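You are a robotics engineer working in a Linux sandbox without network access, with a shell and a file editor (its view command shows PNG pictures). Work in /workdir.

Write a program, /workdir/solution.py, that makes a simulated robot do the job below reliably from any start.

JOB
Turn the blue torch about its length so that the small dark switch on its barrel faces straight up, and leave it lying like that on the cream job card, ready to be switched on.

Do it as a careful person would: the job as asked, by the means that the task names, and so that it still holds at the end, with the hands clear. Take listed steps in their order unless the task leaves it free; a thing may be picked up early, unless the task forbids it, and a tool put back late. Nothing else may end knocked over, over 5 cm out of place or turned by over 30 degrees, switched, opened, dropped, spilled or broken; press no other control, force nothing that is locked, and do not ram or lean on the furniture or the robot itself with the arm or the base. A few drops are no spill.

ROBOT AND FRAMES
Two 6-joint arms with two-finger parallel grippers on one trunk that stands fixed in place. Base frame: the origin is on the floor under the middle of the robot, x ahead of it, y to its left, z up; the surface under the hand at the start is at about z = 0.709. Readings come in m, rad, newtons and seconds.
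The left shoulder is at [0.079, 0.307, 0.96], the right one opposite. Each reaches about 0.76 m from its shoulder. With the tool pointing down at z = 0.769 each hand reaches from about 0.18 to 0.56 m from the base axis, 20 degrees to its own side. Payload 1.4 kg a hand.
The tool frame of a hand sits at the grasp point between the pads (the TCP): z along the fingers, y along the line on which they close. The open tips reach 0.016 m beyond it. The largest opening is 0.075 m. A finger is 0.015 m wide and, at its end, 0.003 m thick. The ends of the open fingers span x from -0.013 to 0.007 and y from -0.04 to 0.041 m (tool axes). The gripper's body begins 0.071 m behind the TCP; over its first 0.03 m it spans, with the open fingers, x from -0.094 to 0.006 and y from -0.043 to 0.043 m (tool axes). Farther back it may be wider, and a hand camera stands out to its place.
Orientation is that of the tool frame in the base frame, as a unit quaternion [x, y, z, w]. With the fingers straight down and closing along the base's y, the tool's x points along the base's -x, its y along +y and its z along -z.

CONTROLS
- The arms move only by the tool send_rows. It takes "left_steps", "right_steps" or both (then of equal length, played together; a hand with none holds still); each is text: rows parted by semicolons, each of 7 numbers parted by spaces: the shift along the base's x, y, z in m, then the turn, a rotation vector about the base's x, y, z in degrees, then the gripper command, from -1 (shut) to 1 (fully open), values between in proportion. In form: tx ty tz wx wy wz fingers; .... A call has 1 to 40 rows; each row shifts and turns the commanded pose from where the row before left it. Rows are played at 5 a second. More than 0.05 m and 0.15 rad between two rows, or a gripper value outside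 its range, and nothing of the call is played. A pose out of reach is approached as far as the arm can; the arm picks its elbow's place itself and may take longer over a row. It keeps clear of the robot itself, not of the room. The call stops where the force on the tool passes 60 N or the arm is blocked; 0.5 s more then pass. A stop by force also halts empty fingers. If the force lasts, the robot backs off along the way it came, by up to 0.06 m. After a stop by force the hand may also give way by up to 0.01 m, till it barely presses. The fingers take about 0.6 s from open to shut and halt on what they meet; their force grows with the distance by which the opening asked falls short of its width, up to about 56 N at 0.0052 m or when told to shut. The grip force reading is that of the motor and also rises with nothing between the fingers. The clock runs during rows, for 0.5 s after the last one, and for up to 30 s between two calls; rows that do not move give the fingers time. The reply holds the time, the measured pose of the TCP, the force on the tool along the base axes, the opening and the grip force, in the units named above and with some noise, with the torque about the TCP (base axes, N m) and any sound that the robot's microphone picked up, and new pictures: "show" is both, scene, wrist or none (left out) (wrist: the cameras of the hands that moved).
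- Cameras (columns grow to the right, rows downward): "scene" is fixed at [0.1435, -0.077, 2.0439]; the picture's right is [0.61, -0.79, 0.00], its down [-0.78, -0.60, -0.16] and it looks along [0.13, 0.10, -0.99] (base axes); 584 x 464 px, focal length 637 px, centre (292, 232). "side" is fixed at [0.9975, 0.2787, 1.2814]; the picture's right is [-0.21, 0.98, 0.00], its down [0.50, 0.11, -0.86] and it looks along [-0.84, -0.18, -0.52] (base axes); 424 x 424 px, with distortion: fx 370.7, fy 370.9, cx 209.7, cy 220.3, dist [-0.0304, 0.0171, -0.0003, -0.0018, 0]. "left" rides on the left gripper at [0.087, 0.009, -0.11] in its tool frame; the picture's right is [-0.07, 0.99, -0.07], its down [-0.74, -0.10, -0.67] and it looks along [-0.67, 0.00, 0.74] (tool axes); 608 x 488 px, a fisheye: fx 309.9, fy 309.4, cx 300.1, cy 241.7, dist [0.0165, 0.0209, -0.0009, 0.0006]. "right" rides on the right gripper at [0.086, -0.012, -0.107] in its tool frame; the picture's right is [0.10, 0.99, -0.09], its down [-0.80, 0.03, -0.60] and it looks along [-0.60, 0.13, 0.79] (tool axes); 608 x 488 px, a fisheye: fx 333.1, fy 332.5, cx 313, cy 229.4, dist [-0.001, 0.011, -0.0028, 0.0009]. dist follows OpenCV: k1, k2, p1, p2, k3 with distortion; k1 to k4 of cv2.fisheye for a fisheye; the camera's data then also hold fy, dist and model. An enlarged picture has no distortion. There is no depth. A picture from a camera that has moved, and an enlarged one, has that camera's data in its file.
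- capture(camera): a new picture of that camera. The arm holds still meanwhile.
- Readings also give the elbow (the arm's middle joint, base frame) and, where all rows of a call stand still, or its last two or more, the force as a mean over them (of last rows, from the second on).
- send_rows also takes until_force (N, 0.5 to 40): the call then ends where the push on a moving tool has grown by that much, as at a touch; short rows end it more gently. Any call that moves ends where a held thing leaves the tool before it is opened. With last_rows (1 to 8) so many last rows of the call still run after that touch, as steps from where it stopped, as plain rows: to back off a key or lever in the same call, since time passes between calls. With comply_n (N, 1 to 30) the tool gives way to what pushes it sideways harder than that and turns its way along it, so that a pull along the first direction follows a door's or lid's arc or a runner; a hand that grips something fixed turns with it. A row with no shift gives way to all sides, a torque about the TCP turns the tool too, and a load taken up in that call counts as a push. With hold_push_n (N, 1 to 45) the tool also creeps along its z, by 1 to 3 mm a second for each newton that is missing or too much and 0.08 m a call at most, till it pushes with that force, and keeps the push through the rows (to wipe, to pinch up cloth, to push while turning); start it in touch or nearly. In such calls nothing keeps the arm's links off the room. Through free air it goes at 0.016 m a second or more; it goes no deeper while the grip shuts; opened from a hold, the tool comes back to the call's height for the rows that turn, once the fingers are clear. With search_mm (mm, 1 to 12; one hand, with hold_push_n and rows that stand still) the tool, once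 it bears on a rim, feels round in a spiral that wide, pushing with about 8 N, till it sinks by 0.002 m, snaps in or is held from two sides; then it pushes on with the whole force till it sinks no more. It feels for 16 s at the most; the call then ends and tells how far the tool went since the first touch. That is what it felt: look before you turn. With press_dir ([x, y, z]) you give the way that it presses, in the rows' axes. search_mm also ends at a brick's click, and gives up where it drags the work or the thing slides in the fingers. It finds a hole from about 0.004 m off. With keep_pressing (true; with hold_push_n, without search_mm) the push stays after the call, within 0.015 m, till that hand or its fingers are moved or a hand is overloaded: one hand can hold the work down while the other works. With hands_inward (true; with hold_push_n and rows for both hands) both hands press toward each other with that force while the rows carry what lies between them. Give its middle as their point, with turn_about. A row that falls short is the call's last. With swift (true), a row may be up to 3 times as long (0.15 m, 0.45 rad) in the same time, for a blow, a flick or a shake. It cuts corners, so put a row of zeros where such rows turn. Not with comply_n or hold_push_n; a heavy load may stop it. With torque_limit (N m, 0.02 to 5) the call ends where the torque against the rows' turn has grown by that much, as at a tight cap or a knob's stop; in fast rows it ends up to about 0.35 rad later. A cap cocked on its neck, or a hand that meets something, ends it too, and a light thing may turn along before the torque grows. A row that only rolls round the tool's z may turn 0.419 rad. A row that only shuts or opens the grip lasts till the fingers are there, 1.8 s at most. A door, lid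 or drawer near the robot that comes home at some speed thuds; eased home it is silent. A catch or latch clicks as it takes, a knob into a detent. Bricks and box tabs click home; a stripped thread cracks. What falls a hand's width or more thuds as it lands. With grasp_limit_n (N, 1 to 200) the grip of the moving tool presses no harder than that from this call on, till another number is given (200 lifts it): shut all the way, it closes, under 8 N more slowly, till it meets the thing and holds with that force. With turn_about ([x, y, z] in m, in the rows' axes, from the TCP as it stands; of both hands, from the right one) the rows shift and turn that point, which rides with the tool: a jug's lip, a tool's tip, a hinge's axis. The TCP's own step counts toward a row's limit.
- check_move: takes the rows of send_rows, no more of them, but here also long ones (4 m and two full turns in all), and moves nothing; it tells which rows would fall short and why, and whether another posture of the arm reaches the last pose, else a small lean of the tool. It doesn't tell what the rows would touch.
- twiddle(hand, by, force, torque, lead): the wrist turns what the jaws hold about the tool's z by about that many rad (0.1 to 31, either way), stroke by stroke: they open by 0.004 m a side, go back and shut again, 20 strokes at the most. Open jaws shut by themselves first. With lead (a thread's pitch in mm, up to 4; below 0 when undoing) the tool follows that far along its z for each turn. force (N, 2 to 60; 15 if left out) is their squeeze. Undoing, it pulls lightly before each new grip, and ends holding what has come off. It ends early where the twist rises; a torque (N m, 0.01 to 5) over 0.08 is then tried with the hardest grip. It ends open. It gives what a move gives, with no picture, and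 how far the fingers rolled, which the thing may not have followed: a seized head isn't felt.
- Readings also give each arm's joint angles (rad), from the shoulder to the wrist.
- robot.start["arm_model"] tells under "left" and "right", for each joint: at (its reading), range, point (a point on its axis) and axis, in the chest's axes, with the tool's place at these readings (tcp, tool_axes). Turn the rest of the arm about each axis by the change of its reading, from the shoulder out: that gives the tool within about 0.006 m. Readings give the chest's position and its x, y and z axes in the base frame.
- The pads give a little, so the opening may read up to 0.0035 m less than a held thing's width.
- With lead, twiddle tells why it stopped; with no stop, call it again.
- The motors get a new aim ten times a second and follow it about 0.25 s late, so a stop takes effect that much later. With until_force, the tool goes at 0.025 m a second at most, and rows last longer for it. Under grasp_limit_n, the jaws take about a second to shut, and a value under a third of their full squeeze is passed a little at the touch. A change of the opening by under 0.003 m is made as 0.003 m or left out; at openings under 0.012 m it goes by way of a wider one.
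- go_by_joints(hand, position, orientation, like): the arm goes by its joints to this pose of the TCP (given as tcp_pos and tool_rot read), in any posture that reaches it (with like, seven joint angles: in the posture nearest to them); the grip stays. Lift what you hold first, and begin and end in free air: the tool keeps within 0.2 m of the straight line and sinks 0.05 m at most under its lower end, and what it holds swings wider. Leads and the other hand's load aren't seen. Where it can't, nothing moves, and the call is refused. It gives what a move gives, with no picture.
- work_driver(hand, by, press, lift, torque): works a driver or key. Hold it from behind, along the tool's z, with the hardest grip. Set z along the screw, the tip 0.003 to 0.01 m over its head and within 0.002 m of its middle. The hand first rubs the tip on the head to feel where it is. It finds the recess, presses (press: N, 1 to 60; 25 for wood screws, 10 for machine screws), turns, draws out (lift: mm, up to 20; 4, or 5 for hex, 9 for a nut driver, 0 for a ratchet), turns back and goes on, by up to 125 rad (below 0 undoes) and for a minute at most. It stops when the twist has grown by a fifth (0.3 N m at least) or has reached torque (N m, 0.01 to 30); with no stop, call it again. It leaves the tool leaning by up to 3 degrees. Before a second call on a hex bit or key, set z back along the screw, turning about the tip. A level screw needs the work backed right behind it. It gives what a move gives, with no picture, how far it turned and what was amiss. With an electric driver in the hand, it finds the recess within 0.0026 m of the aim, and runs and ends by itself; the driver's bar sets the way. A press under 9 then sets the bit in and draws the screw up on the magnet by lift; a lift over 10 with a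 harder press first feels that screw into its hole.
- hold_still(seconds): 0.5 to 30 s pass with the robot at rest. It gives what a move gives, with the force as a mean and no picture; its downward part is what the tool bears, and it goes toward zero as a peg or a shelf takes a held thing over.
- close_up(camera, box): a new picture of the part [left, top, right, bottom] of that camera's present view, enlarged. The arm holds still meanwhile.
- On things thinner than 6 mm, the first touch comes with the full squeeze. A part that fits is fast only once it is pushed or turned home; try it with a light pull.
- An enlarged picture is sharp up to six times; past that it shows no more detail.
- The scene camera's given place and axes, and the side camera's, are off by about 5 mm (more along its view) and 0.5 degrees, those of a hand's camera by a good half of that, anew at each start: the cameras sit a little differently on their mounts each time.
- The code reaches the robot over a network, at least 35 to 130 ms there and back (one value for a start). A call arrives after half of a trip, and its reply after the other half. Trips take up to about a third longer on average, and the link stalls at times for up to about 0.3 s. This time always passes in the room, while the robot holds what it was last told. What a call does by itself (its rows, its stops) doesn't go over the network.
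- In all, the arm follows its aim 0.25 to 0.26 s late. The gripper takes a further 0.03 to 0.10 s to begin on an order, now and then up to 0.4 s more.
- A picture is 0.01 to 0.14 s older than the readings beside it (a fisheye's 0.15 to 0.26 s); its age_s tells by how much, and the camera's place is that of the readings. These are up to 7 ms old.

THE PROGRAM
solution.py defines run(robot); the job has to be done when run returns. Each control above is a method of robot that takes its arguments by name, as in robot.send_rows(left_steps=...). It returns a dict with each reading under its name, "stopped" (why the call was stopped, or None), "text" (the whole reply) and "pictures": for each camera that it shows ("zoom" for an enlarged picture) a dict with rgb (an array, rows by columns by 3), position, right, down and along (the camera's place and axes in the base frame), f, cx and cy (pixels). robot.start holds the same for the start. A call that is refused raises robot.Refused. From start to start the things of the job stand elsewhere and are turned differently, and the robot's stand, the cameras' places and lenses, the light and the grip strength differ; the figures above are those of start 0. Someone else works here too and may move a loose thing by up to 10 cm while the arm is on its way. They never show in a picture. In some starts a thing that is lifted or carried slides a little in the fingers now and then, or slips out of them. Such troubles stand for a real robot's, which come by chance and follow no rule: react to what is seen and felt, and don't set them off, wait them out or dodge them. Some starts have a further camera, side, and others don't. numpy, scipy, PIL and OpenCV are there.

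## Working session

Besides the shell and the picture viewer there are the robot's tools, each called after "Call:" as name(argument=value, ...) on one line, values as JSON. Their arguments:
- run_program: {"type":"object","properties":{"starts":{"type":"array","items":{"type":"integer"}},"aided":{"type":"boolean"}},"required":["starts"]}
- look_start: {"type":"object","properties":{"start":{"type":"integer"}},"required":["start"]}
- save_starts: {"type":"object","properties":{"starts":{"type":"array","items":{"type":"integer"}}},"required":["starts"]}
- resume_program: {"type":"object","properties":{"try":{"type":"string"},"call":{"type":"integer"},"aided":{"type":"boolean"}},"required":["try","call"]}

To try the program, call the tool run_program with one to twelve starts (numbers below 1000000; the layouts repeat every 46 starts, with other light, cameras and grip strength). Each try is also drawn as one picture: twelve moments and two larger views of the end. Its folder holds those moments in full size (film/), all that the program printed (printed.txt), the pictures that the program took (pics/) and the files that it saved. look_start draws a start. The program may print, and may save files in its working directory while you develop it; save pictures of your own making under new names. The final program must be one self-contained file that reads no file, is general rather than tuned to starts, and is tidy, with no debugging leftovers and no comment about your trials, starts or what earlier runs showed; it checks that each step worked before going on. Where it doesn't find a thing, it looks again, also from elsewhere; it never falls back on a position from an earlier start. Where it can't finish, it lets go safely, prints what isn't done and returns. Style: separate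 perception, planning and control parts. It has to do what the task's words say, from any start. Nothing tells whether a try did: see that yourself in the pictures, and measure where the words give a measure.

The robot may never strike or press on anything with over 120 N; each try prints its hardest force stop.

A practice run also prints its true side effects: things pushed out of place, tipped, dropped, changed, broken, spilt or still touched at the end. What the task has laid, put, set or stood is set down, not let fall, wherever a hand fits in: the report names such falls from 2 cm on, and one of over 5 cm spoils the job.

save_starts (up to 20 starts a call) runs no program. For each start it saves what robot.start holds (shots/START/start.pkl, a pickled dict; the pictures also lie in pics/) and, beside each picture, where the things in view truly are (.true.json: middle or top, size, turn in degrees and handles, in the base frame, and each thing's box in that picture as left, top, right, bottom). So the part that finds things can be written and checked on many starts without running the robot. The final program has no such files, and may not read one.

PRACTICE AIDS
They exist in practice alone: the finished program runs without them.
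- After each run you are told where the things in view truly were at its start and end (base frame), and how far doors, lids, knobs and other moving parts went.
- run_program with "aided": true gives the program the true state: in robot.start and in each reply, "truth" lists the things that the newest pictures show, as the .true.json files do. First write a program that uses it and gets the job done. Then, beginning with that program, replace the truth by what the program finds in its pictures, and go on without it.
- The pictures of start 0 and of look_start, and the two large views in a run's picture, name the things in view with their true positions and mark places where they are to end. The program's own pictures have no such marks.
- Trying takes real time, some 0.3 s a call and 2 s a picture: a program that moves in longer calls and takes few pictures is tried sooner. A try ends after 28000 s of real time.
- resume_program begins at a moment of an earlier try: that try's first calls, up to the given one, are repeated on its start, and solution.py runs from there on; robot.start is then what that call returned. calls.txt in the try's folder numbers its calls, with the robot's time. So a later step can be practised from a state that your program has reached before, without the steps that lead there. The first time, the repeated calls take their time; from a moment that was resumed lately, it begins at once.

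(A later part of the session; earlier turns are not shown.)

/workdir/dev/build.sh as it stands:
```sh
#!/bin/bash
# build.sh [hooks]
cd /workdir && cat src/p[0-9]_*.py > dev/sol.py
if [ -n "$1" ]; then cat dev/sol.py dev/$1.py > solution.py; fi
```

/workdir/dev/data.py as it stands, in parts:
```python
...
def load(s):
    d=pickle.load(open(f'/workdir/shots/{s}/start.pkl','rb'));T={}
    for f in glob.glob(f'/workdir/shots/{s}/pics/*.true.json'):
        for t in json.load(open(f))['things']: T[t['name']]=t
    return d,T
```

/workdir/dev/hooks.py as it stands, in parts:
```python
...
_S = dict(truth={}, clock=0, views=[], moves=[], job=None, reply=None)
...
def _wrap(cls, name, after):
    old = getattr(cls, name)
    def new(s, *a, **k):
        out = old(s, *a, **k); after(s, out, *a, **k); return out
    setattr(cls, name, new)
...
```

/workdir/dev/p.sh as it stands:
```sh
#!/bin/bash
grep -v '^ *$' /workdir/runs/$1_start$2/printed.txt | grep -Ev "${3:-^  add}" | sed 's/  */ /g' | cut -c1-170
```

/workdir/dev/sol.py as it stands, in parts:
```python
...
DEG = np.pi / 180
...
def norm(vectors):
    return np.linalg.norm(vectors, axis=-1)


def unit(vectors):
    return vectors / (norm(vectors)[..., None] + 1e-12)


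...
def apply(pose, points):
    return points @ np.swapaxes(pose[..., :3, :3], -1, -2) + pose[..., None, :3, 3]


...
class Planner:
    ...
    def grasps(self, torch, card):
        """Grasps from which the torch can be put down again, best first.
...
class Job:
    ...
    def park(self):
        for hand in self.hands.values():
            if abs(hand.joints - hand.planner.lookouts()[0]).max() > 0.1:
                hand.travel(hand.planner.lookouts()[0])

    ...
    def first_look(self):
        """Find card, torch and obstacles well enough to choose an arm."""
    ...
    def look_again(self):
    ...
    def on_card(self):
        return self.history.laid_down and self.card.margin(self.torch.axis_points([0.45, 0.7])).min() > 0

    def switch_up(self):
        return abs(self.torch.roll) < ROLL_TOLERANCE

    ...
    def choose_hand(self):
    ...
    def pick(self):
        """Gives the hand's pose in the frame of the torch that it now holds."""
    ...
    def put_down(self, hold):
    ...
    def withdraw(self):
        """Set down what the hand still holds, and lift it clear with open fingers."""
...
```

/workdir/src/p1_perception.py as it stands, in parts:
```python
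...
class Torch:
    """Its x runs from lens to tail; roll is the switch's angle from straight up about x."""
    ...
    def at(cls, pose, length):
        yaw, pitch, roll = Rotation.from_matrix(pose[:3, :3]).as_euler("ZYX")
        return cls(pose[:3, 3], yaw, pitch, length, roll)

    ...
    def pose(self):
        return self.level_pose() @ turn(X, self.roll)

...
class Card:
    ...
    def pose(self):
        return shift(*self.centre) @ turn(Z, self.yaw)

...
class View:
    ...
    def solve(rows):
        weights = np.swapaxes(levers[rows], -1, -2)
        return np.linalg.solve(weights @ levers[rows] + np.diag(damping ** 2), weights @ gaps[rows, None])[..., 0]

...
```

```bash
cd /workdir/dev && ./p.sh 021 7 '^  add|settle' | tail -48; echo; ./p.sh 021 2 '^  add|settle|creep|card' | tail -28
```

```text
[5] v3 side torch [0.375 0.025 0.715] yaw 9.5 pitch 2.8 roll 22.5 | err [ 0.4 4.8 -9.4] 0.5 tilt 0 
survey bench 0.6952 L 0.1567 [0.1413 0.1003] | err card [-0.8 1.9 -7.8] size [2.3 1.3] L 0.992
[40] v8 right torch [0.364 0.023 0.72 ] yaw 9.2 pitch 2.9 roll 19.7 | err [-10.8 3.1 -3.9] 0.2 tilt 0 
survey bench 0.7015 L 0.1559 [0.1403 0.0999] | err card [-12.7 0.6 -1.5] size [1.3 0.9] L 0.986
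 right [-1.2 0.2 0.8 1.9 -2.5 -1.9] [-2.5 1.5 -2.4] [ 0. -0. 0.]
grasp right pitch 18 lean 0 flip False at 0.46 cost 32.4 open False
[45] v10 right torch [0.364 0.022 0.724] yaw 9.2 pitch 3.8 roll 20.8 | err [-11.2 2.2 -0.4] 0.2 tilt 0 sc 0.99
[49] v11 right torch [0.364 0.022 0.724] yaw 9.2 pitch 3.6 roll 20.8 | err [-11.3 1.6 -0.4] 0.2 tilt 0 sc 0.87
 creep [-1.4 -1.2 -1.5] F [-3.0, -3.0, 1.7] w 0.0314 [0.703, 0.745]
 shut 0.179 L F [-3.2, -3.7, -0.1] w 0.0279
[63] v12 right torch [0.363 0.021 0.765] yaw 9.6 pitch 4.0 roll 20.4 | err [-11.2 2. -0.2] 0.6 tilt 1 sc 0.93
 v12 right card True [ 0.332 -0.179 0.701] 173.6 | err [-10.2 -0.5 -1.5]
 hold [0. 0. 0.] aside -0.1 turn [0. 0. 0.]
 place edge None cost 32.4 [ 0.327 -0.175 0.72 ] yaw -40.4 pitch 3.0 roll 18.0 
[77] v13 right torch [ 0.33 -0.175 0.767] yaw -39.8 pitch 2.5 roll 19.0 | err [-12.4 0.6 -3.1] 0.2 tilt 2 sc 0.97
 v13 right card True [ 0.33 -0.18 0.701] 173.4 | err [-12.2 -0.9 -1.5]
 hold [0. 0. 0.] aside -0.1 turn [0. 0. 0.]
 creep [1. 0.7 0.8] F [-0.3, -0.7, -0.2] w 0.0279 [0.706, 0.752]
 creep [16.8 8.4 30.5] F [-2.0, -1.2, 5.4] w 0.0279 [0.703, 0.747]
 relax F [-1.3, 0.3, 1.1] w 0.0279 tilt 2
 v14 right card True [ 0.329 -0.178 0.701] 173.9 | err [-13.4 1.1 -1.5]
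[100] v14 right torch [ 0.325 -0.176 0.721] yaw -39.7 pitch 2.6 roll 21.0 | err [-13. 2.3 -4.4] 0.3 tilt 0 sc 1.00
grasp right pitch 10 lean 18 flip False at 0.46 cost 3.8 open True
[104] v15 right torch [ 0.325 -0.176 0.72 ] yaw -40.8 pitch 1.6 roll 19.9 | err [-12.9 2.1 -5.2] -0.8 tilt 0 sc 0.93
[108] v16 right torch [ 0.324 -0.175 0.721] yaw -40.0 pitch 2.5 roll 19.5 | err [-14.1 3. -4. ] -0.0 tilt 0 sc 0.85
 creep [-1. 0.2 0.2] F [-2.3, -2.1, 1.5] w 0.0410 [0.703, 0.746]
 shut 0.171 L F [-0.9, -0.3, 1.2] w 0.0267
 v17 right card True [ 0.328 -0.177 0.701] 173.7 | err [-14.1 2.1 -1.5]
 hold [0. 0. 0.] aside -2.3 turn [-0. -0. -0.]
 place edge 1 cost 3.3 [ 0.33 -0.15 0.721] yaw -40.3 pitch 2.0 roll 2.0 
[133] v18 right torch [ 0.333 -0.146 0.742] yaw -39.6 pitch 1.9 roll 2.4 | err [-14.8 1.9 -2.6] -0.6 tilt 16 sc 0.92
 v18 right card True [ 0.328 -0.178 0.701] 173.9 | err [-14.1 1.2 -1.5]
 hold [0. 0. 0.] aside -2.3 turn [-0. -0. -0.]
 creep [-0.4 0.3 -0.2] F [0.0, -0.7, -1.4] w 0.0267 [0.698, 0.754]
 drag [-0.7 -1.1 0.3] F [2.3, 2.9, -0.9] w 0.0267 tilt 16
 relax F [0.0, -0.4, -2.5] w 0.0267 tilt 16
 v19 right card True [ 0.328 -0.179 0.701] 174.3 | err [-12.7 1.3 -1.5]
[158] v19 right torch [ 0.331 -0.149 0.721] yaw -39.8 pitch 2.4 roll 5.3 | err [-13.5 2.4 -3.8] -0.8 tilt 14 sc 0.97
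[183] v20 scene torch [ 0.337 -0.154 0.706] yaw -39.9 pitch 1.8 roll 5.1 | err [ -7.6 -3.1 -19. ] -0.9 tilt 14 sc 0.97
 v20 scene card True [ 0.328 -0.179 0.701] 174.3 | err [-12.7 1.3 -1.5]
The torch lies on the card with its switch straight up.
clock 183.3 cpu 11 views 21 moves 94

[8] v3 side torch [0.332 0.067 0.788] yaw 3.7 pitch 3.0 roll 19.9 | err [-1.6 2.5 -8.7] 0.7 tilt 0 
[44] v5 right torch [0.319 0.064 0.794] yaw 3.1 pitch 3.2 roll 19.3 | err [-14.7 -0.5 -3.2] 0.1 tilt 0 
 right [-0.8 0.3 0.6 4.3 -0.7 -0.3] [-0.1 0.9 -4.4] [ 0.1 -0.2 -0.2]
grasp right pitch 10 lean 0 flip False at 0.46 cost 32.8 open False
[49] v10 right torch [0.32 0.066 0.795] yaw 2.9 pitch 3.4 roll 21.2 | err [-13.9 1.7 -2.1] -0.1 tilt 0 sc 0.98
[52] v11 right torch [0.319 0.066 0.795] yaw 2.9 pitch 3.5 roll 20.5 | err [-14.9 1.5 -2.2] -0.1 tilt 0 sc 0.98
 shut 0.179 L F [0.2, 0.2, 1.6] w 0.0328
[69] v12 right torch [0.319 0.065 0.838] yaw 3.1 pitch 3.8 roll 22.7 | err [-15. 1.5 -0.8] 0.1 tilt 0 sc 0.96
 hold [0. 0. 0.] aside -0.4 turn [0. 0. 0.]
 place edge None cost 32.6 [ 0.311 -0.183 0.79 ] yaw 23.1 pitch 3.0 roll 18.0 
[84] v13 right torch [ 0.311 -0.184 0.839] yaw 22.9 pitch 3.0 roll 25.2 | err [-18.4 -1.6 -4.8] -0.1 tilt 1 sc 0.90
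 hold [0. 0. 0.] aside -0.4 turn [0. 0. 0.]
 relax F [-3.5, -0.2, 0.2] w 0.0328 tilt 1
[108] v14 right torch [ 0.307 -0.188 0.788] yaw 23.6 pitch 3.0 roll 20.8 | err [-18.5 0. -6. ] -0.4 tilt 0 sc 0.94
grasp right pitch 18 lean 18 flip False at 0.46 cost 3.9 open True
[112] v15 right torch [ 0.305 -0.189 0.788] yaw 23.2 pitch 2.9 roll 19.1 | err [-19.8 -1.1 -6.3] -0.8 tilt 0 sc 0.85
[116] v16 right torch [ 0.304 -0.188 0.788] yaw 23.7 pitch 3.3 roll 19.0 | err [-21.3 0.3 -5.7] -0.3 tilt 0 sc 0.67
 shut 0.172 L F [-0.6, -2.0, 2.5] w 0.0314
[129] v17 right torch [ 0.303 -0.19 0.805] yaw 23.4 pitch 3.7 roll 8.8 | err [-19.8 1.1 -4.8] 0.4 tilt 1 sc 0.70
 hold [0. 0. 0.] aside -0.5 turn [0. 0. 0.]
 place edge 3 cost 3.7 [ 0.324 -0.21 0.791] yaw 27.0 pitch 2.0 roll -2.0 
[135] v18 right torch [ 0.323 -0.209 0.809] yaw 26.8 pitch 2.7 roll -9.3 | err [-18. -1.8 -4.5] -1.2 tilt 20 sc 0.72
 hold [0. 0. 0.] aside -0.5 turn [0. 0. 0.]
 drag [1. 1.8 0.6] F [-3.1, -2.6, 2.7] w 0.0314 tilt 20
 relax F [1.0, -0.7, -1.6] w 0.0314 tilt 20
[162] v19 right torch [ 0.328 -0.211 0.789] yaw 27.2 pitch 3.3 roll -3.0 | err [-18.1 -2. -4.6] -0.8 tilt 21 sc 0.84
[186] v20 scene torch [ 0.33 -0.206 0.77 ] yaw 27.3 pitch 2.0 roll -2.7 | err [-15.9 2.9 -23.5] -0.7 tilt 21 sc 0.84
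clock 186.1 cpu 10 views 21 moves 91
```

View /workdir/runs/021_start7/film.png

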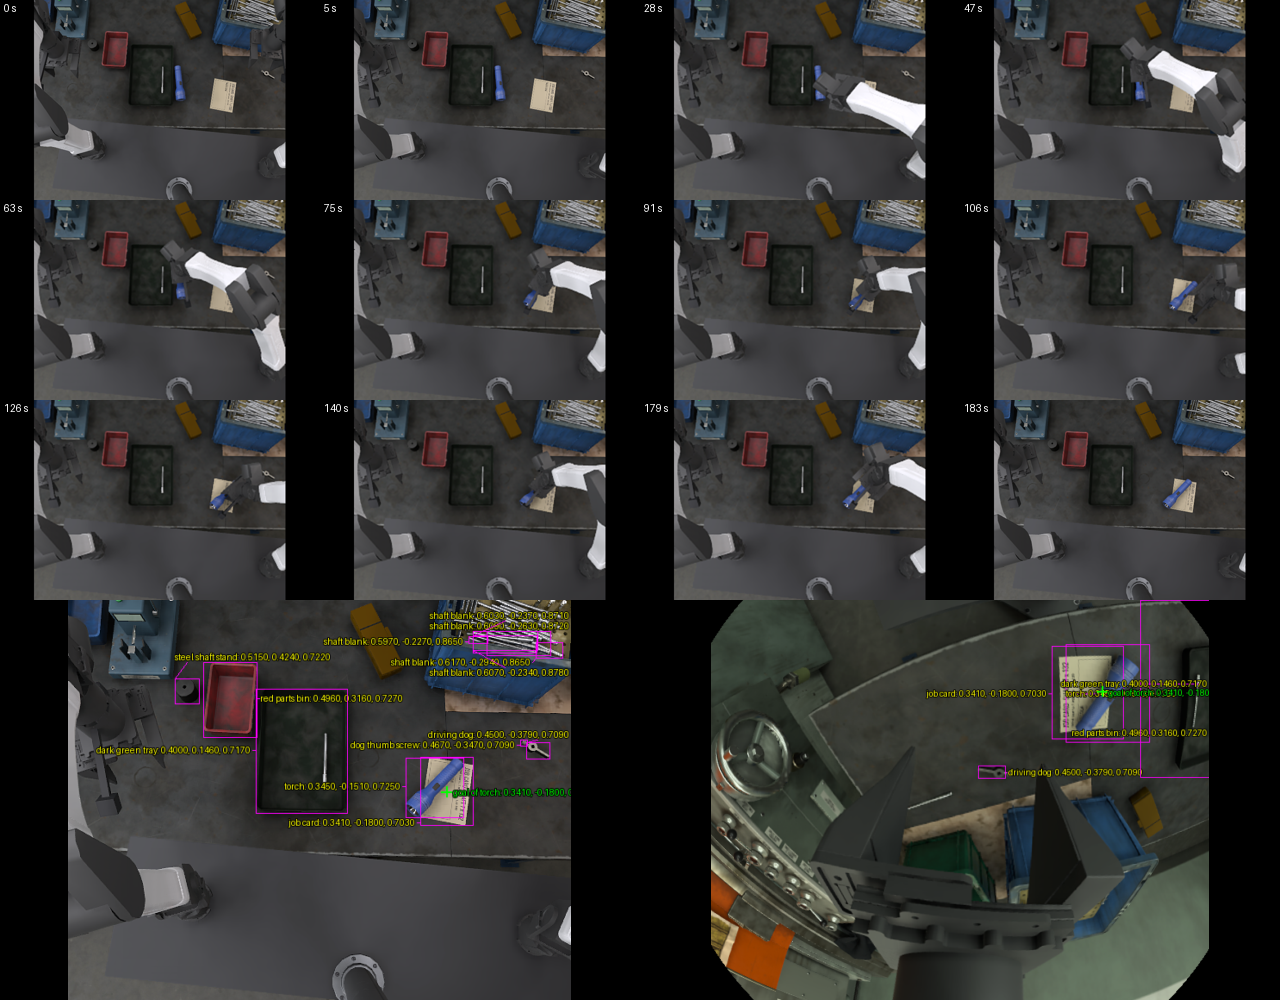

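```bash
cd /workdir/dev && cat > tune_body.py <<'EOF'

def _tilt(): return _S['truth']['torch']['tilt']
_R = {}
def _dr(s, o, a, b, p):
    j = _S['job']; way = unit((b - a)[:3, 3]); lag = apply(s.pose - b, p[None])[0]; t = Torch.at(s.pose @ np.linalg.inv(_R['hold']), j.torch.length)
    _R.update(past=lag @ way * 1e3, dz=lag[2] * 1e3, F=_S['reply'][s.side + '_ft_force'][2] - _R['F0'], t1=_tilt(), roll1=t.roll / DEG, pitch1=t.pitch / DEG, way=way, end=b, p=p)
_wrap(Hand, 'drag', _dr)
_wrap(Hand, 'creep', lambda s, o, *a: _R.update(F0=_S['reply'][s.side + '_ft_force'][2]))
def _rl(s, o):
    if 'end' in _R:
        lag = apply(s.pose - _R['end'], _R['p'][None])[0]; t = Torch.at(s.pose @ np.linalg.inv(_R['hold']), 1)
        _R.update(t2=_tilt(), past2=lag @ _R['way'] * 1e3, dz2=lag[2] * 1e3, roll2=t.roll / DEG, pitch2=t.pitch / DEG, F2=_S['reply'][s.side + '_ft_force'][2] - _R['F0'])
_wrap(Hand, 'relax', _rl)
_chock = Job.chock
def _ch(s, placement, hold, level):
    _R.update(hold=hold, edge=placement.edge, sg=np.sign(Torch.at(placement.pose, 1).roll), side=s.hand.side, level=(level - s.survey.bench) * 1e3, hp=np.arcsin(hold[0, 2]) / DEG, c0=np.array(_S['truth']['job card']['centre']), w=s.hand.width / s.torch.length, m0=len(_S['moves']))
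    _chock(s, placement, hold, level)
Job.chock = _ch
def _params(rng):
    return dict(cross=rng.choice([30, 36, 42, 48, 54]), lean=rng.choice([1.5, 2, 2.5, 3]), lift=1., force=3.)
def _run(robot, N=20):
    global MOST_CHOCKS, CHOCK_CROSSINGS, CHOCK_LEAN, CHOCK_TAIL_LIFT, DRAG_FORCE
    job = Job(robot); job.first_look(); rng = np.random.default_rng(int(job.survey.bench * 1e6)); out = []; ok = True
    for k in range(3 * N):
        if len(out) >= N: break
        P = _params(rng); _R.clear()
        CHOCK_CROSSINGS, CHOCK_LEAN, CHOCK_TAIL_LIFT, DRAG_FORCE = np.array([P['cross']]) * DEG, P['lean'] * DEG, P['lift'] * DEG, P['force']
        try:
            if not ok: job.withdraw(); job.look_again()
            ok = False; up = job.on_card() and job.switch_up()
            MOST_CHOCKS = 0 if up else 1000
            job.choose_hand()
            if up:
                t = job.torch; job.choose_grasp = lambda: next(g for g in job.hand.planner.grasps(job.torch, job.card) if g.lean == 0)
                try: job.pick()
                finally: del job.choose_grasp
                hold = np.linalg.solve(replace(job.torch, roll=0).pose(), job.hand.pose)
            else: hold = job.pick()
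            job.put_down(hold); ok = True
            if 't2' in _R:
                ts = [_tilt()]
                if abs(ts[0] - 18) < 12: robot.hold_still(seconds=30); ts.append(_tilt())
                _R.update(P, ts=ts, seen=job.torch.roll / DEG, push=(_S['truth']['job card']['centre'] - _R['c0']) @ _R['way'] * 1e3, good=abs(ts[-1] - 18) < 9, drift=job.history.card_drift.copy())
                out.append(dict(_R))
        except (Setback, robot.Refused, StopIteration) as e: print('Trying again', e)
    _pk.dump(out, open('tune.pkl', 'wb')); job.withdraw(); job.park()
    for v in _S['views'][60:]: v['picture'] = None
EOF
cat hooks.py tune_body.py > x_tune.py && ./build.sh x_tune
cat > t_tune.py <<'EOF'
import sys,pickle,glob,numpy as np
R=[]
for a in sys.argv[1].split(','):
    for f in sorted(glob.glob(f'/workdir/runs/{a}*/tune.pkl')):
        for r in pickle.load(open(f,'rb')): r['start']=f.split('/')[-2].split('start')[1];R.append(r)
if __name__=='__main__':
    for k in sys.argv[2].split(','):
        print(k,' '.join(f"{v}:{sum(r['good'] for r in R if r[k]==v)}/{sum(r[k]==v for r in R)}" for v in sorted({r[k] for r in R})))
    if len(sys.argv)>3:
        for r in R:
            if eval(sys.argv[3],dict(r)):
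                s=r['sg'];print(f"{r['start']} {r['side'][0]}{r['edge']} hp{r['hp']:.0f} c{r['cross']} l{r['lean']} r{s*r['roll2']:.1f} up{3-r['pitch2']:.1f} F{r['F']:.0f},{r['F2']:.0f} d{r['past']:.1f},{r['past2']:.1f} z{r['dz']:.1f},{r['dz2']:.1f} push{r['push']:.0f} t{s*(18-r['t2']):.0f}>",*[int(s*(18-t)) for t in r['ts']],'OK' if r['good'] else '')
EOF
```

```text
(no output)
```

Call:
run_program(starts=[7,0,26,22], aided=true)

```text
start 7: the program ran to its end; ended at 2389 s after 1630 calls; force stops 0; side effects: none; picture: runs/022_start7/film.png
truly, at the start (base frame, m): torch middle [0.375, 0.02, 0.724], turned -171.0 degrees; job card middle [0.342, -0.179, 0.703], turned 174.0 degrees; shaft blank middle [0.583, -0.206, 0.865], turned 172.0 degrees; shaft blank middle [0.597, -0.227, 0.865], turned -17.0 degrees; shaft blank middle [0.596, -0.258, 0.865], turned -18.0 degrees; shaft blank middle [0.597, -0.194, 0.871], turned 169.0 degrees; shaft blank middle [0.603, -0.237, 0.871], turned -14.0 degrees; shaft blank middle [0.607, -0.234, 0.878], turned -10.0 degrees; shaft blank middle [0.602, -0.277, 0.865], turned -19.0 degrees; shaft blank middle [0.609, -0.263, 0.872], turned -16.0 degrees; shaft blank middle [0.615, -0.225, 0.875], turned -8.0 degrees; shaft blank middle [0.625, -0.236, 0.871], turned -11.0 degrees; shaft blank middle [0.617, -0.294, 0.865], turned -24.0 degrees; shaft blank middle [0.624, -0.252, 0.865], turned -21.0 degrees; shaft blank middle [0.639, -0.229, 0.868], turned -17.0 degrees; shaft blank middle [0.638, -0.196, 0.877], turned 175.0 degrees
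truly, at the end (base frame, m): torch middle [0.348, -0.203, 0.724], turned -140.0 degrees; job card middle [0.35, -0.182, 0.703], turned 177.0 degrees; driving dog middle [0.45, -0.379, 0.709], turned -118.0 degrees; dog thumb screw middle [0.467, -0.347, 0.709], turned to 0.0 degrees (shut 0.0, open 810.0); shaft blank middle [0.596, -0.258, 0.865], turned -18.0 degrees; shaft blank middle [0.602, -0.277, 0.865], turned -19.0 degrees; red parts bin middle [0.496, 0.316, 0.727], turned -178.0 degrees; shaft blank middle [0.609, -0.263, 0.872], turned -16.0 degrees; shaft blank middle [0.583, -0.206, 0.865], turned 172.0 degrees; steel shaft stand middle [0.515, 0.424, 0.722], turned 165.0 degrees; shaft blank middle [0.617, -0.294, 0.865], turned -24.0 degrees; shaft blank middle [0.597, -0.227, 0.865], turned -17.0 degrees; shaft blank middle [0.603, -0.237, 0.871], turned -14.0 degrees; shaft blank middle [0.607, -0.234, 0.878], turned -10.0 degrees; shaft blank middle [0.597, -0.194, 0.871], turned 169.0 degrees; dark green tray middle [0.4, 0.146, 0.717], turned -176.0 degrees
truly, parts that move: dog thumb screw turns from 0 (shut) to 810 (open) degrees: 0 at the start, 0 to 0 on the way, 0 at the end; dog screw stem slides from 0 (shut) to 3 (open) mm: -0 at the start, -0 to -0 on the way, -0 at the end; yellow gauge case lid turns from 0 (shut) to 110 (open) degrees: -0 at the start, -0 to -0 on the way, -0 at the end

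start 0: the program ran to its end; ended at 2348 s after 1642 calls; force stops 0; side effects: job card was pushed out of place; job card hangs over the edge; picture: runs/022_start0/film.png
truly, at the start (base frame, m): torch middle [0.427, -0.002, 0.733], turned 173.0 degrees; job card middle [0.282, -0.188, 0.709], turned -5.0 degrees; steel shaft stand middle [0.513, 0.395, 0.728], turned 152.0 degrees; shaft blank middle [0.59, -0.33, 0.881], turned 171.0 degrees; felt wiping pad middle [0.543, 0.643, 0.72]; shaft blank middle [0.591, -0.364, 0.875], turned -16.0 degrees; shaft blank middle [0.598, -0.373, 0.881], turned -13.0 degrees; shaft blank middle [0.602, -0.371, 0.889], turned -8.0 degrees; shaft blank middle [0.591, -0.395, 0.875], turned -16.0 degrees; shaft blank middle [0.61, -0.361, 0.885], turned -6.0 degrees; red parts bin middle [0.6, 0.267, 0.735], turned 164.0 degrees; comparator plunger middle [0.694, 0.469, 0.781], slid to -0.0 (shut 0.0, open 0.012); shaft blank middle [0.632, -0.331, 0.887], turned 177.0 degrees; shaft blank middle [0.605, -0.4, 0.882], turned -14.0 degrees; shaft blank middle [0.621, -0.373, 0.881], turned -10.0 degrees; driving dog middle [0.388, -0.472, 0.715], turned -170.0 degrees
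truly, at the end (base frame, m): torch middle [0.204, -0.142, 0.73], turned 115.0 degrees; job card middle [0.172, -0.143, 0.709], turned 6.0 degrees; driving dog middle [0.388, -0.472, 0.715], turned -170.0 degrees; shaft blank middle [0.59, -0.33, 0.881], turned 171.0 degrees; shaft blank middle [0.591, -0.364, 0.875], turned -16.0 degrees; shaft blank middle [0.591, -0.395, 0.875], turned -16.0 degrees; shaft blank middle [0.598, -0.373, 0.881], turned -13.0 degrees; shaft blank middle [0.602, -0.371, 0.889], turned -8.0 degrees; shaft blank middle [0.605, -0.4, 0.882], turned -14.0 degrees; steel shaft stand middle [0.513, 0.395, 0.728], turned 152.0 degrees; shaft blank middle [0.61, -0.361, 0.885], turned -6.0 degrees; shaft blank middle [0.621, -0.373, 0.881], turned -10.0 degrees; shaft blank middle [0.419, -0.6, 0.713], turned -180.0 degrees; shaft blank middle [0.632, -0.331, 0.887], turned 177.0 degrees; shaft blank middle [0.635, -0.365, 0.878], turned -16.0 degrees; shaft blank middle [0.637, -0.386, 0.881], turned -11.0 degrees
truly, parts that move: comparator plunger slides from 0 (shut) to 12 (open) mm: -0 at the start, -0 to -0 on the way, -0 at the end; dog thumb screw turns from 0 (shut) to 810 (open) degrees: 0 at the start, 0 to 0 on the way, 0 at the end; yellow gauge case lid turns from 0 (shut) to 110 (open) degrees: -0 at the start, -0 to -0 on the way, -0 at the end; dog screw stem slides from 0 (shut) to 3 (open) mm: 0 at the start, 0 to 0 on the way, 0 at the end

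start 26: the program did not end by itself; ended at 1938 s after 1358 calls; force stops 0; side effects: none; picture: runs/022_start26/film.png
truly, at the start (base frame, m): torch middle [0.412, 0.086, 0.789], turned 179.0 degrees; job card middle [0.492, -0.067, 0.767], turned 122.0 degrees; steel shaft stand middle [0.517, 0.507, 0.787], turned 169.0 degrees; red parts bin middle [0.587, 0.384, 0.796], turned -146.0 degrees; shaft blank middle [0.413, 0.113, 0.776], turned 84.0 degrees; felt wiping pad middle [0.562, 0.767, 0.778]; driving dog middle [0.464, -0.391, 0.773], turned -153.0 degrees; dog thumb screw middle [0.499, -0.373, 0.773], turned to 0.0 degrees (shut 0.0, open 810.0); dark green tray middle [0.434, 0.156, 0.783], turned 179.0 degrees; comparator plunger middle [0.73, 0.588, 0.844], slid to -0.0 (shut 0.0, open 0.012)
truly, at the end (base frame, m): torch middle [0.528, -0.052, 0.789], turned 77.0 degrees; job card middle [0.509, -0.077, 0.767], turned 119.0 degrees; driving dog middle [0.464, -0.391, 0.773], turned -153.0 degrees; dog thumb screw middle [0.499, -0.373, 0.773], turned to 0.0 degrees (shut 0.0, open 810.0); steel shaft stand middle [0.517, 0.507, 0.787], turned 169.0 degrees; shaft blank middle [0.48, -0.56, 0.771], turned -177.0 degrees; dark green tray middle [0.434, 0.16, 0.783], turned 180.0 degrees; shaft blank middle [0.414, 0.117, 0.776], turned 86.0 degrees; red parts bin middle [0.587, 0.384, 0.796], turned -146.0 degrees; feed handwheel middle [0.176, -0.798, 0.868], turned to 0.0 degrees (shut -720.0, open 720.0)
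truly, parts that move: dog thumb screw turns from 0 (shut) to 810 (open) degrees: 0 at the start, 0 to 0 on the way, 0 at the end; comparator plunger slides from 0 (shut) to 12 (open) mm: -0 at the start, -0 to -0 on the way, -0 at the end; yellow gauge case lid turns from 0 (shut) to 110 (open) degrees: -0 at the start, -0 to -0 on the way, -0 at the end; dog screw stem slides from -1 (shut) to 3 (open) mm: -0 at the start, -0 to -0 on the way, -0 at the end; feed handwheel turns from -720 (shut) to 720 (open) degrees: 0 at the start, 0 to 0 on the way, 0 at the end
le [-0.1  0.4 -0.1] F [-4.6, 2.6, -0.5] w 0.0411
      creep [ 0.8 -0.8 -0.3] F [-1.5, 0.6, 1.4] w 0.0411 [0.766, 0.812]
      shut 0.170 L F [-0.7, 0.2, 2.2] w 0.0273
      settle [-0.9  1.8 -2.5] F [9.9, -5.1, -3.5] w 0.0273
      v182 left card True [ 0.522 -0.091  0.762] -62.5 | err [  0.  -19.9  -5.2]
      hold [0. 0. 0.] aside -0.8 turn [0. 0. 0.]
  place edge 3 cost 3.8 [ 0.539 -0.053  0.782] yaw -92.5 pitch 2.0 roll 3.0 
      v183 left card True [ 0.517 -0.093  0.762] -62.6 | err [ -4.6 -21.5  -5.2]
      hold [0. 0. 0.] aside -0.8 turn [0. 0. 0.]
      creep [ 1.6 -0.7  2.6] F [3.1, -1.5, 3.6] w 0.0273 [0.763, 0.816]
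      drag [-1.1 -0.4  2.7] F [6.0, -2.3, 3.3] w 0.0273 tilt 15
      relax F [-5.7, 2.8, 0.6] w 0.0273 tilt 15
      v184 left card True [ 0.515 -0.09   0.762] -61.2 | err [  4.9 -13.   -5.2]
[1832] v184 left torch [ 0.531 -0.052  0.785] yaw -91.8 pitch 3.1 roll 19.4 | err [  6.5 -10.5  -3.5] -0.8 tilt 0  sc 0.87
grasp right pitch -18 lean 18 flip True at 0.46 cost 3.5 open True
[1846] v185 right torch [ 0.529 -0.052  0.781] yaw -90.7 pitch 6.6 roll 18.7 | err [ 3.7 -9.9 -8.3] 0.3 tilt 0  sc 0.96
      settle [1.  2.3 3.6] F [0.8, 0.1, 2.3] w 0.0421
[1850] v186 right torch [ 0.529 -0.055  0.782] yaw -91.3 pitch 5.6 roll 19.1 | err [  4.5 -13.4  -7. ] -0.3 tilt 0  sc 0.92
      settle [ 0.1 -0.  -0. ] F [-3.3, -1.8, -0.5] w 0.0421
      creep [-0.5 -0.1 -0.3] F [-5.0, -2.0, 2.1] w 0.0421 [0.767, 0.81]
      shut 0.168 L F [-0.7, -0.8, 0.8] w 0.0270
      settle [-1.1 -1.8 -2.2] F [2.1, 1.0, -3.1] w 0.0270
      v187 right card True [ 0.513 -0.088  0.762] -61.4 | err [  2.9 -10.6  -5.2]
      hold [0. 0. 0.] aside 1.9 turn [0. 0. 0.]
  place edge 3 cost 1.7 [ 0.53  -0.064  0.782] yaw -103.4 pitch 2.0 roll 3.0 
      v188 right card True [ 0.513 -0.089  0.762] -61.9 | err [  3.1 -11.6  -5.2]
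      hold [0. 0. 0.] aside 1.9 turn [0. 0. 0.]
      creep [3.  2.  1.3] F [-0.7, 0.5, 1.6] w 0.0270 [0.762, 0.817]
      drag [-0.4  0.1  1.9] F [6.7, 3.9, 2.5] w 0.0270 tilt 15
      relax F [-3.2, -1.0, -0.5] w 0.0270 tilt 15
      v189 right card True [ 0.513 -0.089  0.762] -61.9 | err [  4.4 -11.7  -5.2]
[1900] v189 right torch [ 0.533 -0.064  0.782] yaw -104.7 pitch 6.5 roll 2.8 | err [  5.1 -12.   -7.2] -1.7 tilt 15  sc 0.96
Trying again 
[1938] v190 scene torch [ 0.534 -0.061  0.783] yaw -104.5 pitch 2.5 roll 4.4 | err [ 6.  -9.3 -6.3] -1.5 tilt 15  sc 0.96
      v190 scene card True [ 0.513 -0.089  0.762] -61.9 | err [  4.4 -11.7  -5.2]

start 22: the program did not end by itself; ended at 1420 s after 978 calls; force stops 0; side effects: torch is still touched; picture: runs/022_start22/film.png
truly, at the start (base frame, m): torch middle [0.589, 0.081, 0.735], turned -175.0 degrees; job card middle [0.571, -0.084, 0.709], turned -22.0 degrees; shaft blank middle [0.577, 0.112, 0.717], turned -85.0 degrees
truly, at the end (base frame, m): torch middle [0.561, -0.033, 0.733], turned 121.0 degrees; job card middle [0.547, -0.068, 0.709], turned -23.0 degrees; shaft blank middle [0.576, 0.113, 0.717], turned -85.0 degrees; dark green tray middle [0.591, 0.166, 0.724], turned -175.0 degrees; dog thumb screw middle [0.665, -0.298, 0.714], turned to 0.0 degrees (shut 0.0, open 810.0); driving dog middle [0.631, -0.311, 0.714], turned -158.0 degrees; shaft blank middle [0.758, -0.191, 0.882], turned 177.0 degrees; shaft blank middle [0.763, -0.226, 0.876], turned -10.0 degrees; shaft blank middle [0.818, -0.146, 0.876], turned 87.0 degrees; shaft blank middle [0.8, -0.188, 0.889], turned -178.0 degrees; shaft blank middle [0.771, -0.234, 0.882], turned -7.0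 degrees; shaft blank middle [0.782, -0.22, 0.887], turned 0.0 degrees; shaft blank middle [0.775, -0.231, 0.89], turned -2.0 degrees; shaft blank middle [0.766, -0.257, 0.876], turned -10.0 degrees; shaft blank middle [0.793, -0.231, 0.882], turned -4.0 degrees; shaft blank middle [0.807, -0.222, 0.879], turned -10.0 degrees
truly, parts that move: feed handwheel turns from -720 (shut) to 720 (open) degrees: 0 at the start, 0 to 0 on the way, 0 at the end; infeed lever turns from 0 (shut) to 50 (open) degrees: 0 at the start, 0 to 0 on the way, 0 at the end; dog thumb screw turns from 0 (shut) to 810 (open) degrees: 0 at the start, 0 to 0 on the way, 0 at the end; spark-out knob turns from 0 (shut) to 180 (open) degrees: 0 at the start, 0 to 0 on the way, 0 at the end; feed rate knob turns from 0 (shut) to 180 (open) degrees: 0 at the start, 0 to 0 on the way, 0 at the end; yellow gauge case lid turns from 0 (shut) to 110 (open) degrees: -0 at the start, -0 to -0 on the way, -0 at the end; dog screw stem slides from 0 (shut) to 3 (open) mm: 0 at the start, 0 to 0 on the way, 0 at the end
4.5 | err [ 3.   7.1 -6.4] 0.0 tilt 22  sc 0.81
      settle [-0.6 -0.2 -0.7] F [-0.5, -0.3, 1.4] w 0.0430
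      creep [-1.6 -1.1 -0.8] F [-2.7, -0.5, 2.3] w 0.0430 [0.703, 0.761]
      shut 0.171 L F [-0.2, 0.7, 0.5] w 0.0284
      settle [ 0.1 -0.1  0.6] F [-4.5, -2.4, -3.1] w 0.0284
[1328] v141 right torch [ 0.545 -0.09   0.745] yaw 18.0 pitch 3.9 roll -3.8 | err [ 3.8  7.8 -4.7] 0.0 tilt 20  sc 0.76
      v141 right card True [ 0.557 -0.065  0.704] 156.2 | err [ 5.   9.3 -4.8]
      hold [0. 0. 0.] aside 1.1 turn [0. 0. 0.]
  place edge None cost 20.3 [ 0.55  -0.066  0.724] yaw 8.0 pitch 3.0 roll -18.0 
[1335] v142 right torch [ 0.551 -0.065  0.745] yaw 7.8 pitch 3.8 roll -20.6 | err [ 2.8 10.1 -4.7] -0.2 tilt 37  sc 0.83
      v142 right card True [ 0.554 -0.063  0.704] 156.8 | err [ 2.2 11.4 -4.8]
      hold [0. 0. 0.] aside 1.1 turn [0. 0. 0.]
      creep [1.2 0.8 0.1] F [1.9, 0.3, -2.0] w 0.0284 [0.705, 0.768]
      creep [16.1  7.9 29.2] F [4.9, 3.5, 0.6] w 0.0284 [0.7, 0.763]
      relax F [2.8, 2.7, 1.6] w 0.0284 tilt 37
      v143 right card True [ 0.556 -0.059  0.704] 156.6 | err [ 3.  11.6 -4.8]
[1351] v143 right torch [ 0.547 -0.062  0.726] yaw 7.9 pitch 3.3 roll -18.1 | err [ 2.8  9.4 -5.4] -0.1 tilt 36  sc 1.00
grasp left pitch 34 lean -18 flip False at 0.46 cost 3.2 open True
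[1364] v144 left torch [ 0.544 -0.063  0.723] yaw 7.6 pitch 3.3 roll -17.4 | err [ 0.3  7.9 -8. ] -0.4 tilt 36  sc 0.88
      settle [-0.6  1.  -0.3] F [-7.0, 5.3, 1.5] w 0.0428
[1368] v145 left torch [ 0.545 -0.063  0.723] yaw 7.4 pitch 3.5 roll -17.3 | err [ 0.5  8.3 -8.3] -0.6 tilt 36  sc 1.00
      settle [ 0.   0.7 -0.4] F [-4.3, 4.3, 1.4] w 0.0428
      creep [0.1 0.  1. ] F [-4.3, 4.2, 1.6] w 0.0428 [0.699, 0.762]
      shut 0.170 L F [-2.2, 2.0, 2.0] w 0.0283
      settle [-1.4  1.2 -1.5] F [-0.4, 1.4, -5.0] w 0.0283
[1383] v146 left torch [ 0.542 -0.062  0.742] yaw 7.4 pitch 3.8 roll -20.0 | err [ 1.3  8.3 -5.3] -0.6 tilt 35  sc 0.83
      v146 left card True [ 0.55  -0.057  0.704] 157.5 | err [ 3.4 10.8 -4.8]
      hold [0. 0. 0.] aside 0.9 turn [-0. -0.  0.]
  place edge 1 cost 2.7 [ 0.56  -0.033  0.725] yaw -58.5 pitch 2.0 roll 2.5 
[1406] v147 left torch [ 0.559 -0.033  0.739] yaw -58.7 pitch -3.3 roll 4.1 | err [ 2.2 11.4 -7.8] 0.3 tilt 17  sc 1.00
      v147 left card True [ 0.55  -0.056  0.704] 157.0 | err [ 3.  12.4 -4.8]
      hold [1.7 0.5 6.8] aside 0.7 turn [-1.5  5.2  0.3]
      creep [-0.2 -2.2  1. ] F [5.8, -5.9, -0.2] w 0.0281 [0.703, 0.763]
```

```bash
cd /workdir/dev; ls -la ../runs/022_start*/ | grep -v '^total' | cut -c24-; tail -2 ../runs/022_start26/calls.txt | cut -c1-200; tail -2 ../runs/022_start22/calls.txt | cut -c1-200; for s in 7 0; do ./p.sh 022 $s | tail -1; done; free -m; python t_tune.py 022 start,cross,lean True
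```

```text
nt     4096 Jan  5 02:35 .
nt     4096 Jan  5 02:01 ..
nt    37185 Jan  1  1970 calls.txt
nt     4096 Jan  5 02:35 film
nt  1105917 Jan  1  1970 film.png
nt 55786893 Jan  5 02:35 log.pkl
nt    20480 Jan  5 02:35 pics
nt    80714 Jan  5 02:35 printed.txt
nt    78622 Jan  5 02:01 solution.py
nt    11036 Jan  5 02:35 tune.pkl


nt    4096 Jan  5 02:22 .
nt    4096 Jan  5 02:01 ..
nt   21376 Jan  1  1970 calls.txt
nt    4096 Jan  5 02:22 film
nt 1317473 Jan  1  1970 film.png
nt   12288 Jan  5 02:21 pics
nt   31462 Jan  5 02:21 printed.txt
nt   78622 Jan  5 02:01 solution.py


nt    4096 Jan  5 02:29 .
nt    4096 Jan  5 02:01 ..
nt   30363 Jan  1  1970 calls.txt
nt    4096 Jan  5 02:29 film
nt 1245009 Jan  1  1970 film.png
nt   20480 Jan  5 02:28 pics
nt   43572 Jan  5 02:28 printed.txt
nt   78622 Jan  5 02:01 solution.py


nt     4096 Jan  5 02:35 .
nt     4096 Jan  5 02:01 ..
nt    36967 Jan  1  1970 calls.txt
nt     4096 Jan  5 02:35 film
nt  1188528 Jan  1  1970 film.png
nt 55796291 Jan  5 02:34 log.pkl
nt    16384 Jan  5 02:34 pics
nt    57031 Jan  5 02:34 printed.txt
nt    78622 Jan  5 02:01 solution.py
nt    19837 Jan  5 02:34 tune.pkl
1357 1937.7 s send_rows
1358 1937.8 s capture
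977 1419.3 s send_rows
978 1420.5 s send_rows
clock 2389.2 cpu 93 views 183 moves 1380
clock 2348.2 cpu 84 views 239 moves 1235
               total        used        free      shared  buff/cache   available
Mem:            3983         282        3794          13          62        3701
Swap:              0           0           0
start 0:1/11 7:13/20
cross 30:4/9 36:3/8 42:4/5 48:2/4 54:1/5
lean 1.5:2/4 2.0:5/6 2.5:4/9 3.0:3/12
0 r1 hp-9 c36 l3.0 r2.7 up0.9 F1,-1 d0.9,0.0 z-1.1,-0.9 push6 t0> 18 
0 r1 hp-9 c54 l2.5 r2.5 up0.5 F0,-2 d-0.3,-0.8 z-2.1,-1.4 push4 t0> 1 1 OK
0 r3 hp2 c54 l3.0 r3.1 up0.6 F1,-2 d-1.2,-3.1 z-0.4,-0.1 push1 t4> 18 
0 r3 hp-9 c54 l3.0 r2.8 up1.1 F3,-2 d1.6,0.8 z0.4,1.1 push4 t3> 18 
0 r3 hp-10 c36 l2.5 r2.6 up1.2 F-0,-4 d0.1,-1.0 z-0.3,0.1 push5 t2> 18 
0 r1 hp-6 c30 l3.0 r3.1 up0.7 F-1,-1 d-1.5,-3.7 z-0.8,-0.4 push5 t1> 18 
0 r1 hp-9 c30 l1.5 r1.3 up0.7 F-1,-1 d0.6,-0.2 z-1.1,-0.3 push1 t-1> -18 
0 r3 hp2 c36 l3.0 r3.3 up1.3 F2,-2 d0.6,-0.7 z-0.5,-0.3 push4 t4> 18 
0 r3 hp-11 c36 l3.0 r3.2 up0.8 F1,-2 d0.1,-0.8 z0.6,1.7 push2 t3> 18 
0 r3 hp-11 c30 l2.5 r2.8 up1.2 F2,-0 d1.1,0.2 z0.9,1.3 push3 t3> 18 
0 r1 hp-10 c36 l2.0 r2.0 up0.3 F1,1 d-0.8,-2.6 z0.3,1.0 push2 t2> 18 
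7 r3 hp9 c48 l2.5 r3.1 up0.6 F2,3 d-2.3,-3.7 z0.3,0.3 push0 t3> 18 
7 r3 hp10 c42 l2.0 r2.0 up1.1 F1,1 d1.0,0.2 z-0.1,-0.1 push4 t2> 3 3 OK
7 r1 hp10 c30 l3.0 r2.9 up1.0 F0,1 d0.7,-0.2 z0.1,0.3 push2 t3> 4 4 OK
7 r1 hp17 c54 l3.0 r2.5 up0.9 F-3,-4 d2.2,2.1 z1.0,1.3 push6 t2> 18 
7 r3 hp18 c42 l2.5 r2.6 up1.1 F2,-1 d0.7,-0.3 z0.1,0.5 push5 t3> 4 4 OK
7 r3 hp10 c42 l2.0 r1.5 up1.5 F3,2 d3.0,2.3 z-0.1,0.2 push4 t1> 2 2 OK
7 r1 hp10 c30 l2.0 r2.1 up0.5 F-4,-1 d3.5,3.3 z0.4,0.8 push6 t2> 3 3 OK
7 r1 hp18 c48 l3.0 r2.9 up1.2 F2,1 d2.6,0.6 z0.5,0.5 push5 t3> 18 
7 r3 hp18 c36 l1.5 r1.5 up1.6 F4,3 d0.0,-2.5 z-0.5,-0.6 push1 t3> 4 4 OK
7 r3 hp18 c48 l2.0 r2.5 up0.9 F3,2 d-1.5,-2.9 z0.6,0.4 push0 t2> 3 3 OK
7 r3 hp18 c36 l2.0 r2.5 up0.7 F3,2 d-0.9,-2.2 z0.6,0.4 push0 t3> 4 4 OK
7 r3 hp10 c30 l2.5 r2.4 up1.3 F1,1 d1.3,-0.0 z0.2,0.2 push2 t2> 3 3 OK
7 r1 hp9 c42 l3.0 r2.4 up0.8 F-0,-0 d0.3,-0.4 z0.4,0.7 push2 t2> 3 3 OK
7 r3 hp17 c48 l1.5 r2.3 up0.9 F1,-1 d1.4,1.3 z0.5,0.6 push4 t2> 3 3 OK
7 r1 hp10 c54 l2.5 r2.5 up1.2 F0,-1 d0.7,-0.0 z0.6,0.6 push3 t2> 18 
7 r2 hp18 c30 l3.0 r2.6 up1.7 F3,-1 d3.2,3.1 z-0.5,0.2 push5 t3> 18 
7 r3 hp17 c30 l3.0 r3.0 up1.8 F1,-1 d1.5,0.9 z0.0,0.4 push2 t3> 5 5 OK
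7 r1 hp17 c36 l2.5 r2.1 up1.0 F-0,0 d2.0,1.2 z1.0,1.0 push4 t3> 3 3 OK
7 r3 hp18 c30 l2.5 r2.9 up0.9 F2,0 d-1.4,-2.4 z0.3,0.7 push0 t3> 18 
7 r3 hp10 c42 l1.5 r1.1 up1.6 F2,-1 d1.9,1.9 z0.1,0.4 push4 t1> 18 
```

```bash
cd /workdir/dev; python - <<'EOF'
import pickle,numpy as np
L=pickle.load(open('/workdir/runs/022_start0/log.pkl','rb'));p=None
for i,d in enumerate(L['views']):
    T=d['truth'].get('job card');c=np.array(T['centre'][:2])
    if p is None or np.linalg.norm(c-p)>.006:
        print(i,d['by'],c,T['yaw'],d['card'] and np.round(d['card']['centre'][:2],3),end=' | ');p=c
EOF
echo; ./p.sh 022 0 | grep -E '^grasp|place|Trying|!' | uniq -c | sed -n '1,200p' | awk '{$1=$1};1' | cut -c1-90 | sed -n '20,75p'
```

```text
0 first_look [ 0.282 -0.188] -5.0 None | 17 watch_load [ 0.279 -0.182] -6.0 [ 0.267 -0.188] | 19 put_down [ 0.279 -0.188] -5.0 [ 0.266 -0.181] | 22 watch_load [ 0.279 -0.182] -6.0 [ 0.267 -0.189] | 67 put_down [ 0.283 -0.176] 3.0 [ 0.273 -0.181] | 82 put_down [ 0.278 -0.18 ] 3.0 [ 0.267 -0.178] | 97 put_down [ 0.269 -0.175] 3.0 [ 0.258 -0.178] | 102 put_down [ 0.265 -0.169] 4.0 [ 0.254 -0.175] | 107 put_down [ 0.257 -0.166] 4.0 [ 0.248 -0.171] | 112 put_down [ 0.24  -0.166] 5.0 [ 0.241 -0.168] | 120 watch_load [ 0.234 -0.163] 5.0 [ 0.221 -0.163] | 122 put_down [ 0.232 -0.157] 6.0 [ 0.219 -0.164] | 128 put_down [ 0.222 -0.159] 6.0 [ 0.215 -0.158] | 133 put_down [ 0.212 -0.157] 6.0 [ 0.205 -0.16 ] | 138 put_down [ 0.206 -0.153] 7.0 [ 0.196 -0.157] | 143 put_down [ 0.2   -0.151] 7.0 [ 0.19  -0.154] | 148 put_down [ 0.19  -0.147] 7.0 [ 0.184 -0.149] | 233 put_down [ 0.183 -0.147] 7.0 [ 0.195 -0.166] | 238 put_down [ 0.172 -0.143] 6.0 [ 0.188 -0.164] | 
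1 grasp right pitch -10 lean -18 flip False at 0.46 cost 5.2 open True
1 place edge 3 cost 3.8 [ 0.269 -0.212 0.726] yaw 36.4 pitch 2.0 roll -2.5
1 grasp right pitch -10 lean -18 flip False at 0.46 cost 6.6 open True
1 place edge 1 cost 4.6 [ 0.267 -0.15 0.726] yaw -29.0 pitch 2.0 roll 3.0
1 grasp right pitch -10 lean 18 flip False at 0.46 cost 7.0 open True
1 place edge 1 cost 4.4 [ 0.268 -0.146 0.726] yaw -27.8 pitch 2.0 roll 1.5
1 grasp right pitch 2 lean -18 flip False at 0.46 cost 5.0 open True
1 place edge 3 cost 4.3 [ 0.284 -0.208 0.726] yaw 40.0 pitch 2.0 roll -3.0
1 grasp right pitch -10 lean -18 flip False at 0.46 cost 5.5 open True
1 place edge 3 cost 4.4 [ 0.27 -0.207 0.726] yaw 38.9 pitch 2.0 roll -3.0
1 grasp right pitch -10 lean -18 flip False at 0.46 cost 7.4 open True
1 place edge 3 cost 5.2 [ 0.269 -0.211 0.726] yaw 32.8 pitch 2.0 roll -2.5
1 grasp right pitch -10 lean -18 flip False at 0.46 cost 6.8 open True
1 place edge 1 cost 5.0 [ 0.264 -0.153 0.726] yaw -33.7 pitch 2.0 roll 2.0
1 grasp right pitch -10 lean 0 flip False at 0.46 cost 32.7 open True
1 place edge None cost 32.2 [ 0.26 -0.176 0.726] yaw -32.8 pitch 3.0 roll 18.0
1 grasp right pitch -2 lean -18 flip False at 0.46 cost 32.9 open True
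1 place edge None cost 32.2 [ 0.258 -0.177 0.726] yaw -33.5 pitch 3.0 roll 18.0
1 grasp right pitch -6 lean -18 flip False at 0.46 cost 32.9 open True
1 place edge None cost 32.2 [ 0.253 -0.177 0.726] yaw -24.6 pitch 3.0 roll 18.0
1 grasp right pitch -10 lean -18 flip False at 0.46 cost 33.0 open True
1 place edge None cost 32.2 [ 0.249 -0.174 0.726] yaw -24.5 pitch 3.0 roll 18.0
1 grasp right pitch -10 lean -18 flip False at 0.46 cost 33.3 open True
1 place edge None cost 32.2 [ 0.243 -0.169 0.726] yaw -23.5 pitch 3.0 roll 18.0
1 grasp right pitch -10 lean -18 flip False at 0.46 cost 34.6 open True
1 place edge None cost 32.3 [ 0.235 -0.165 0.726] yaw -32.8 pitch 3.0 roll 18.0
1 grasp right pitch -10 lean -18 flip False at 0.46 cost 35.6 open True
1 place edge None cost 33.1 [ 0.231 -0.171 0.726] yaw -30.5 pitch 3.0 roll 18.0
1 grasp right pitch -10 lean -18 flip False at 0.46 cost 35.6 open True
1 place edge None cost 33.7 [ 0.226 -0.168 0.726] yaw -29.6 pitch 3.0 roll 18.0
1 ! check_move None ['right hand would fall short: row 1, 2 (row 1: joint 6 at its end (1 
1 Trying again no grasp on the torch is within reach
1 grasp right pitch -10 lean -18 flip False at 0.46 cost 35.6 open True
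1 place edge None cost 33.9 [ 0.235 -0.148 0.726] yaw -39.0 pitch 3.0 roll 18.0
1 grasp right pitch -10 lean -18 flip False at 0.46 cost 35.1 open True
1 place edge None cost 33.9 [ 0.224 -0.148 0.726] yaw -37.5 pitch 3.0 roll 18.0
1 grasp right pitch -10 lean -18 flip False at 0.46 cost 36.6 open True
1 place edge None cost 34.0 [ 0.216 -0.149 0.726] yaw -46.4 pitch 3.0 roll 18.0
1 grasp right pitch -10 lean -18 flip False at 0.46 cost 35.9 open True
1 place edge None cost 34.5 [ 0.21 -0.146 0.726] yaw -46.3 pitch 3.0 roll 18.0
1 grasp right pitch -10 lean -18 flip False at 0.46 cost 36.7 open True
1 place edge None cost 34.8 [ 0.203 -0.141 0.726] yaw -45.0 pitch 3.0 roll 18.0
1 ! check_move None ["right hand would fall short: row 2 (row 2: the arm would meet the ro
1 grasp right pitch -46 lean -18 flip True at 0.46 cost 40.1 open True
1 place edge None cost 37.0 [ 0.188 -0.135 0.726] yaw -43.6 pitch 3.0 roll 18.0
1 ! check_move None ["right hand would fall short: row 2 (row 2: the arm would meet the ro
1 ! check_move None ["right hand would fall short: row 2 (row 2: the arm would meet the ro
1 Trying again no grasp on the torch is within reach
1 ! check_move None ["right hand would fall short: row 2 (row 2: the arm would meet the ro
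1 ! check_move None ["right hand would fall short: row 2 (row 2: the arm would meet the ro
1 grasp right pitch -46 lean -18 flip True at 0.46 cost 38.7 open True
1 ! check_move None ["right hand would fall short: row 2 (row 2: the arm would meet the ro
1 Trying again no grasp on the torch is within reach
1 ! check_move None ["right hand would fall short: row 2 (row 2: the arm would meet the ro
1 ! check_move None ["right hand would fall short: row 2 (row 2: the arm would meet the ro
1 grasp right pitch -46 lean -18 flip True at 0.46 cost 39.0 open True
```

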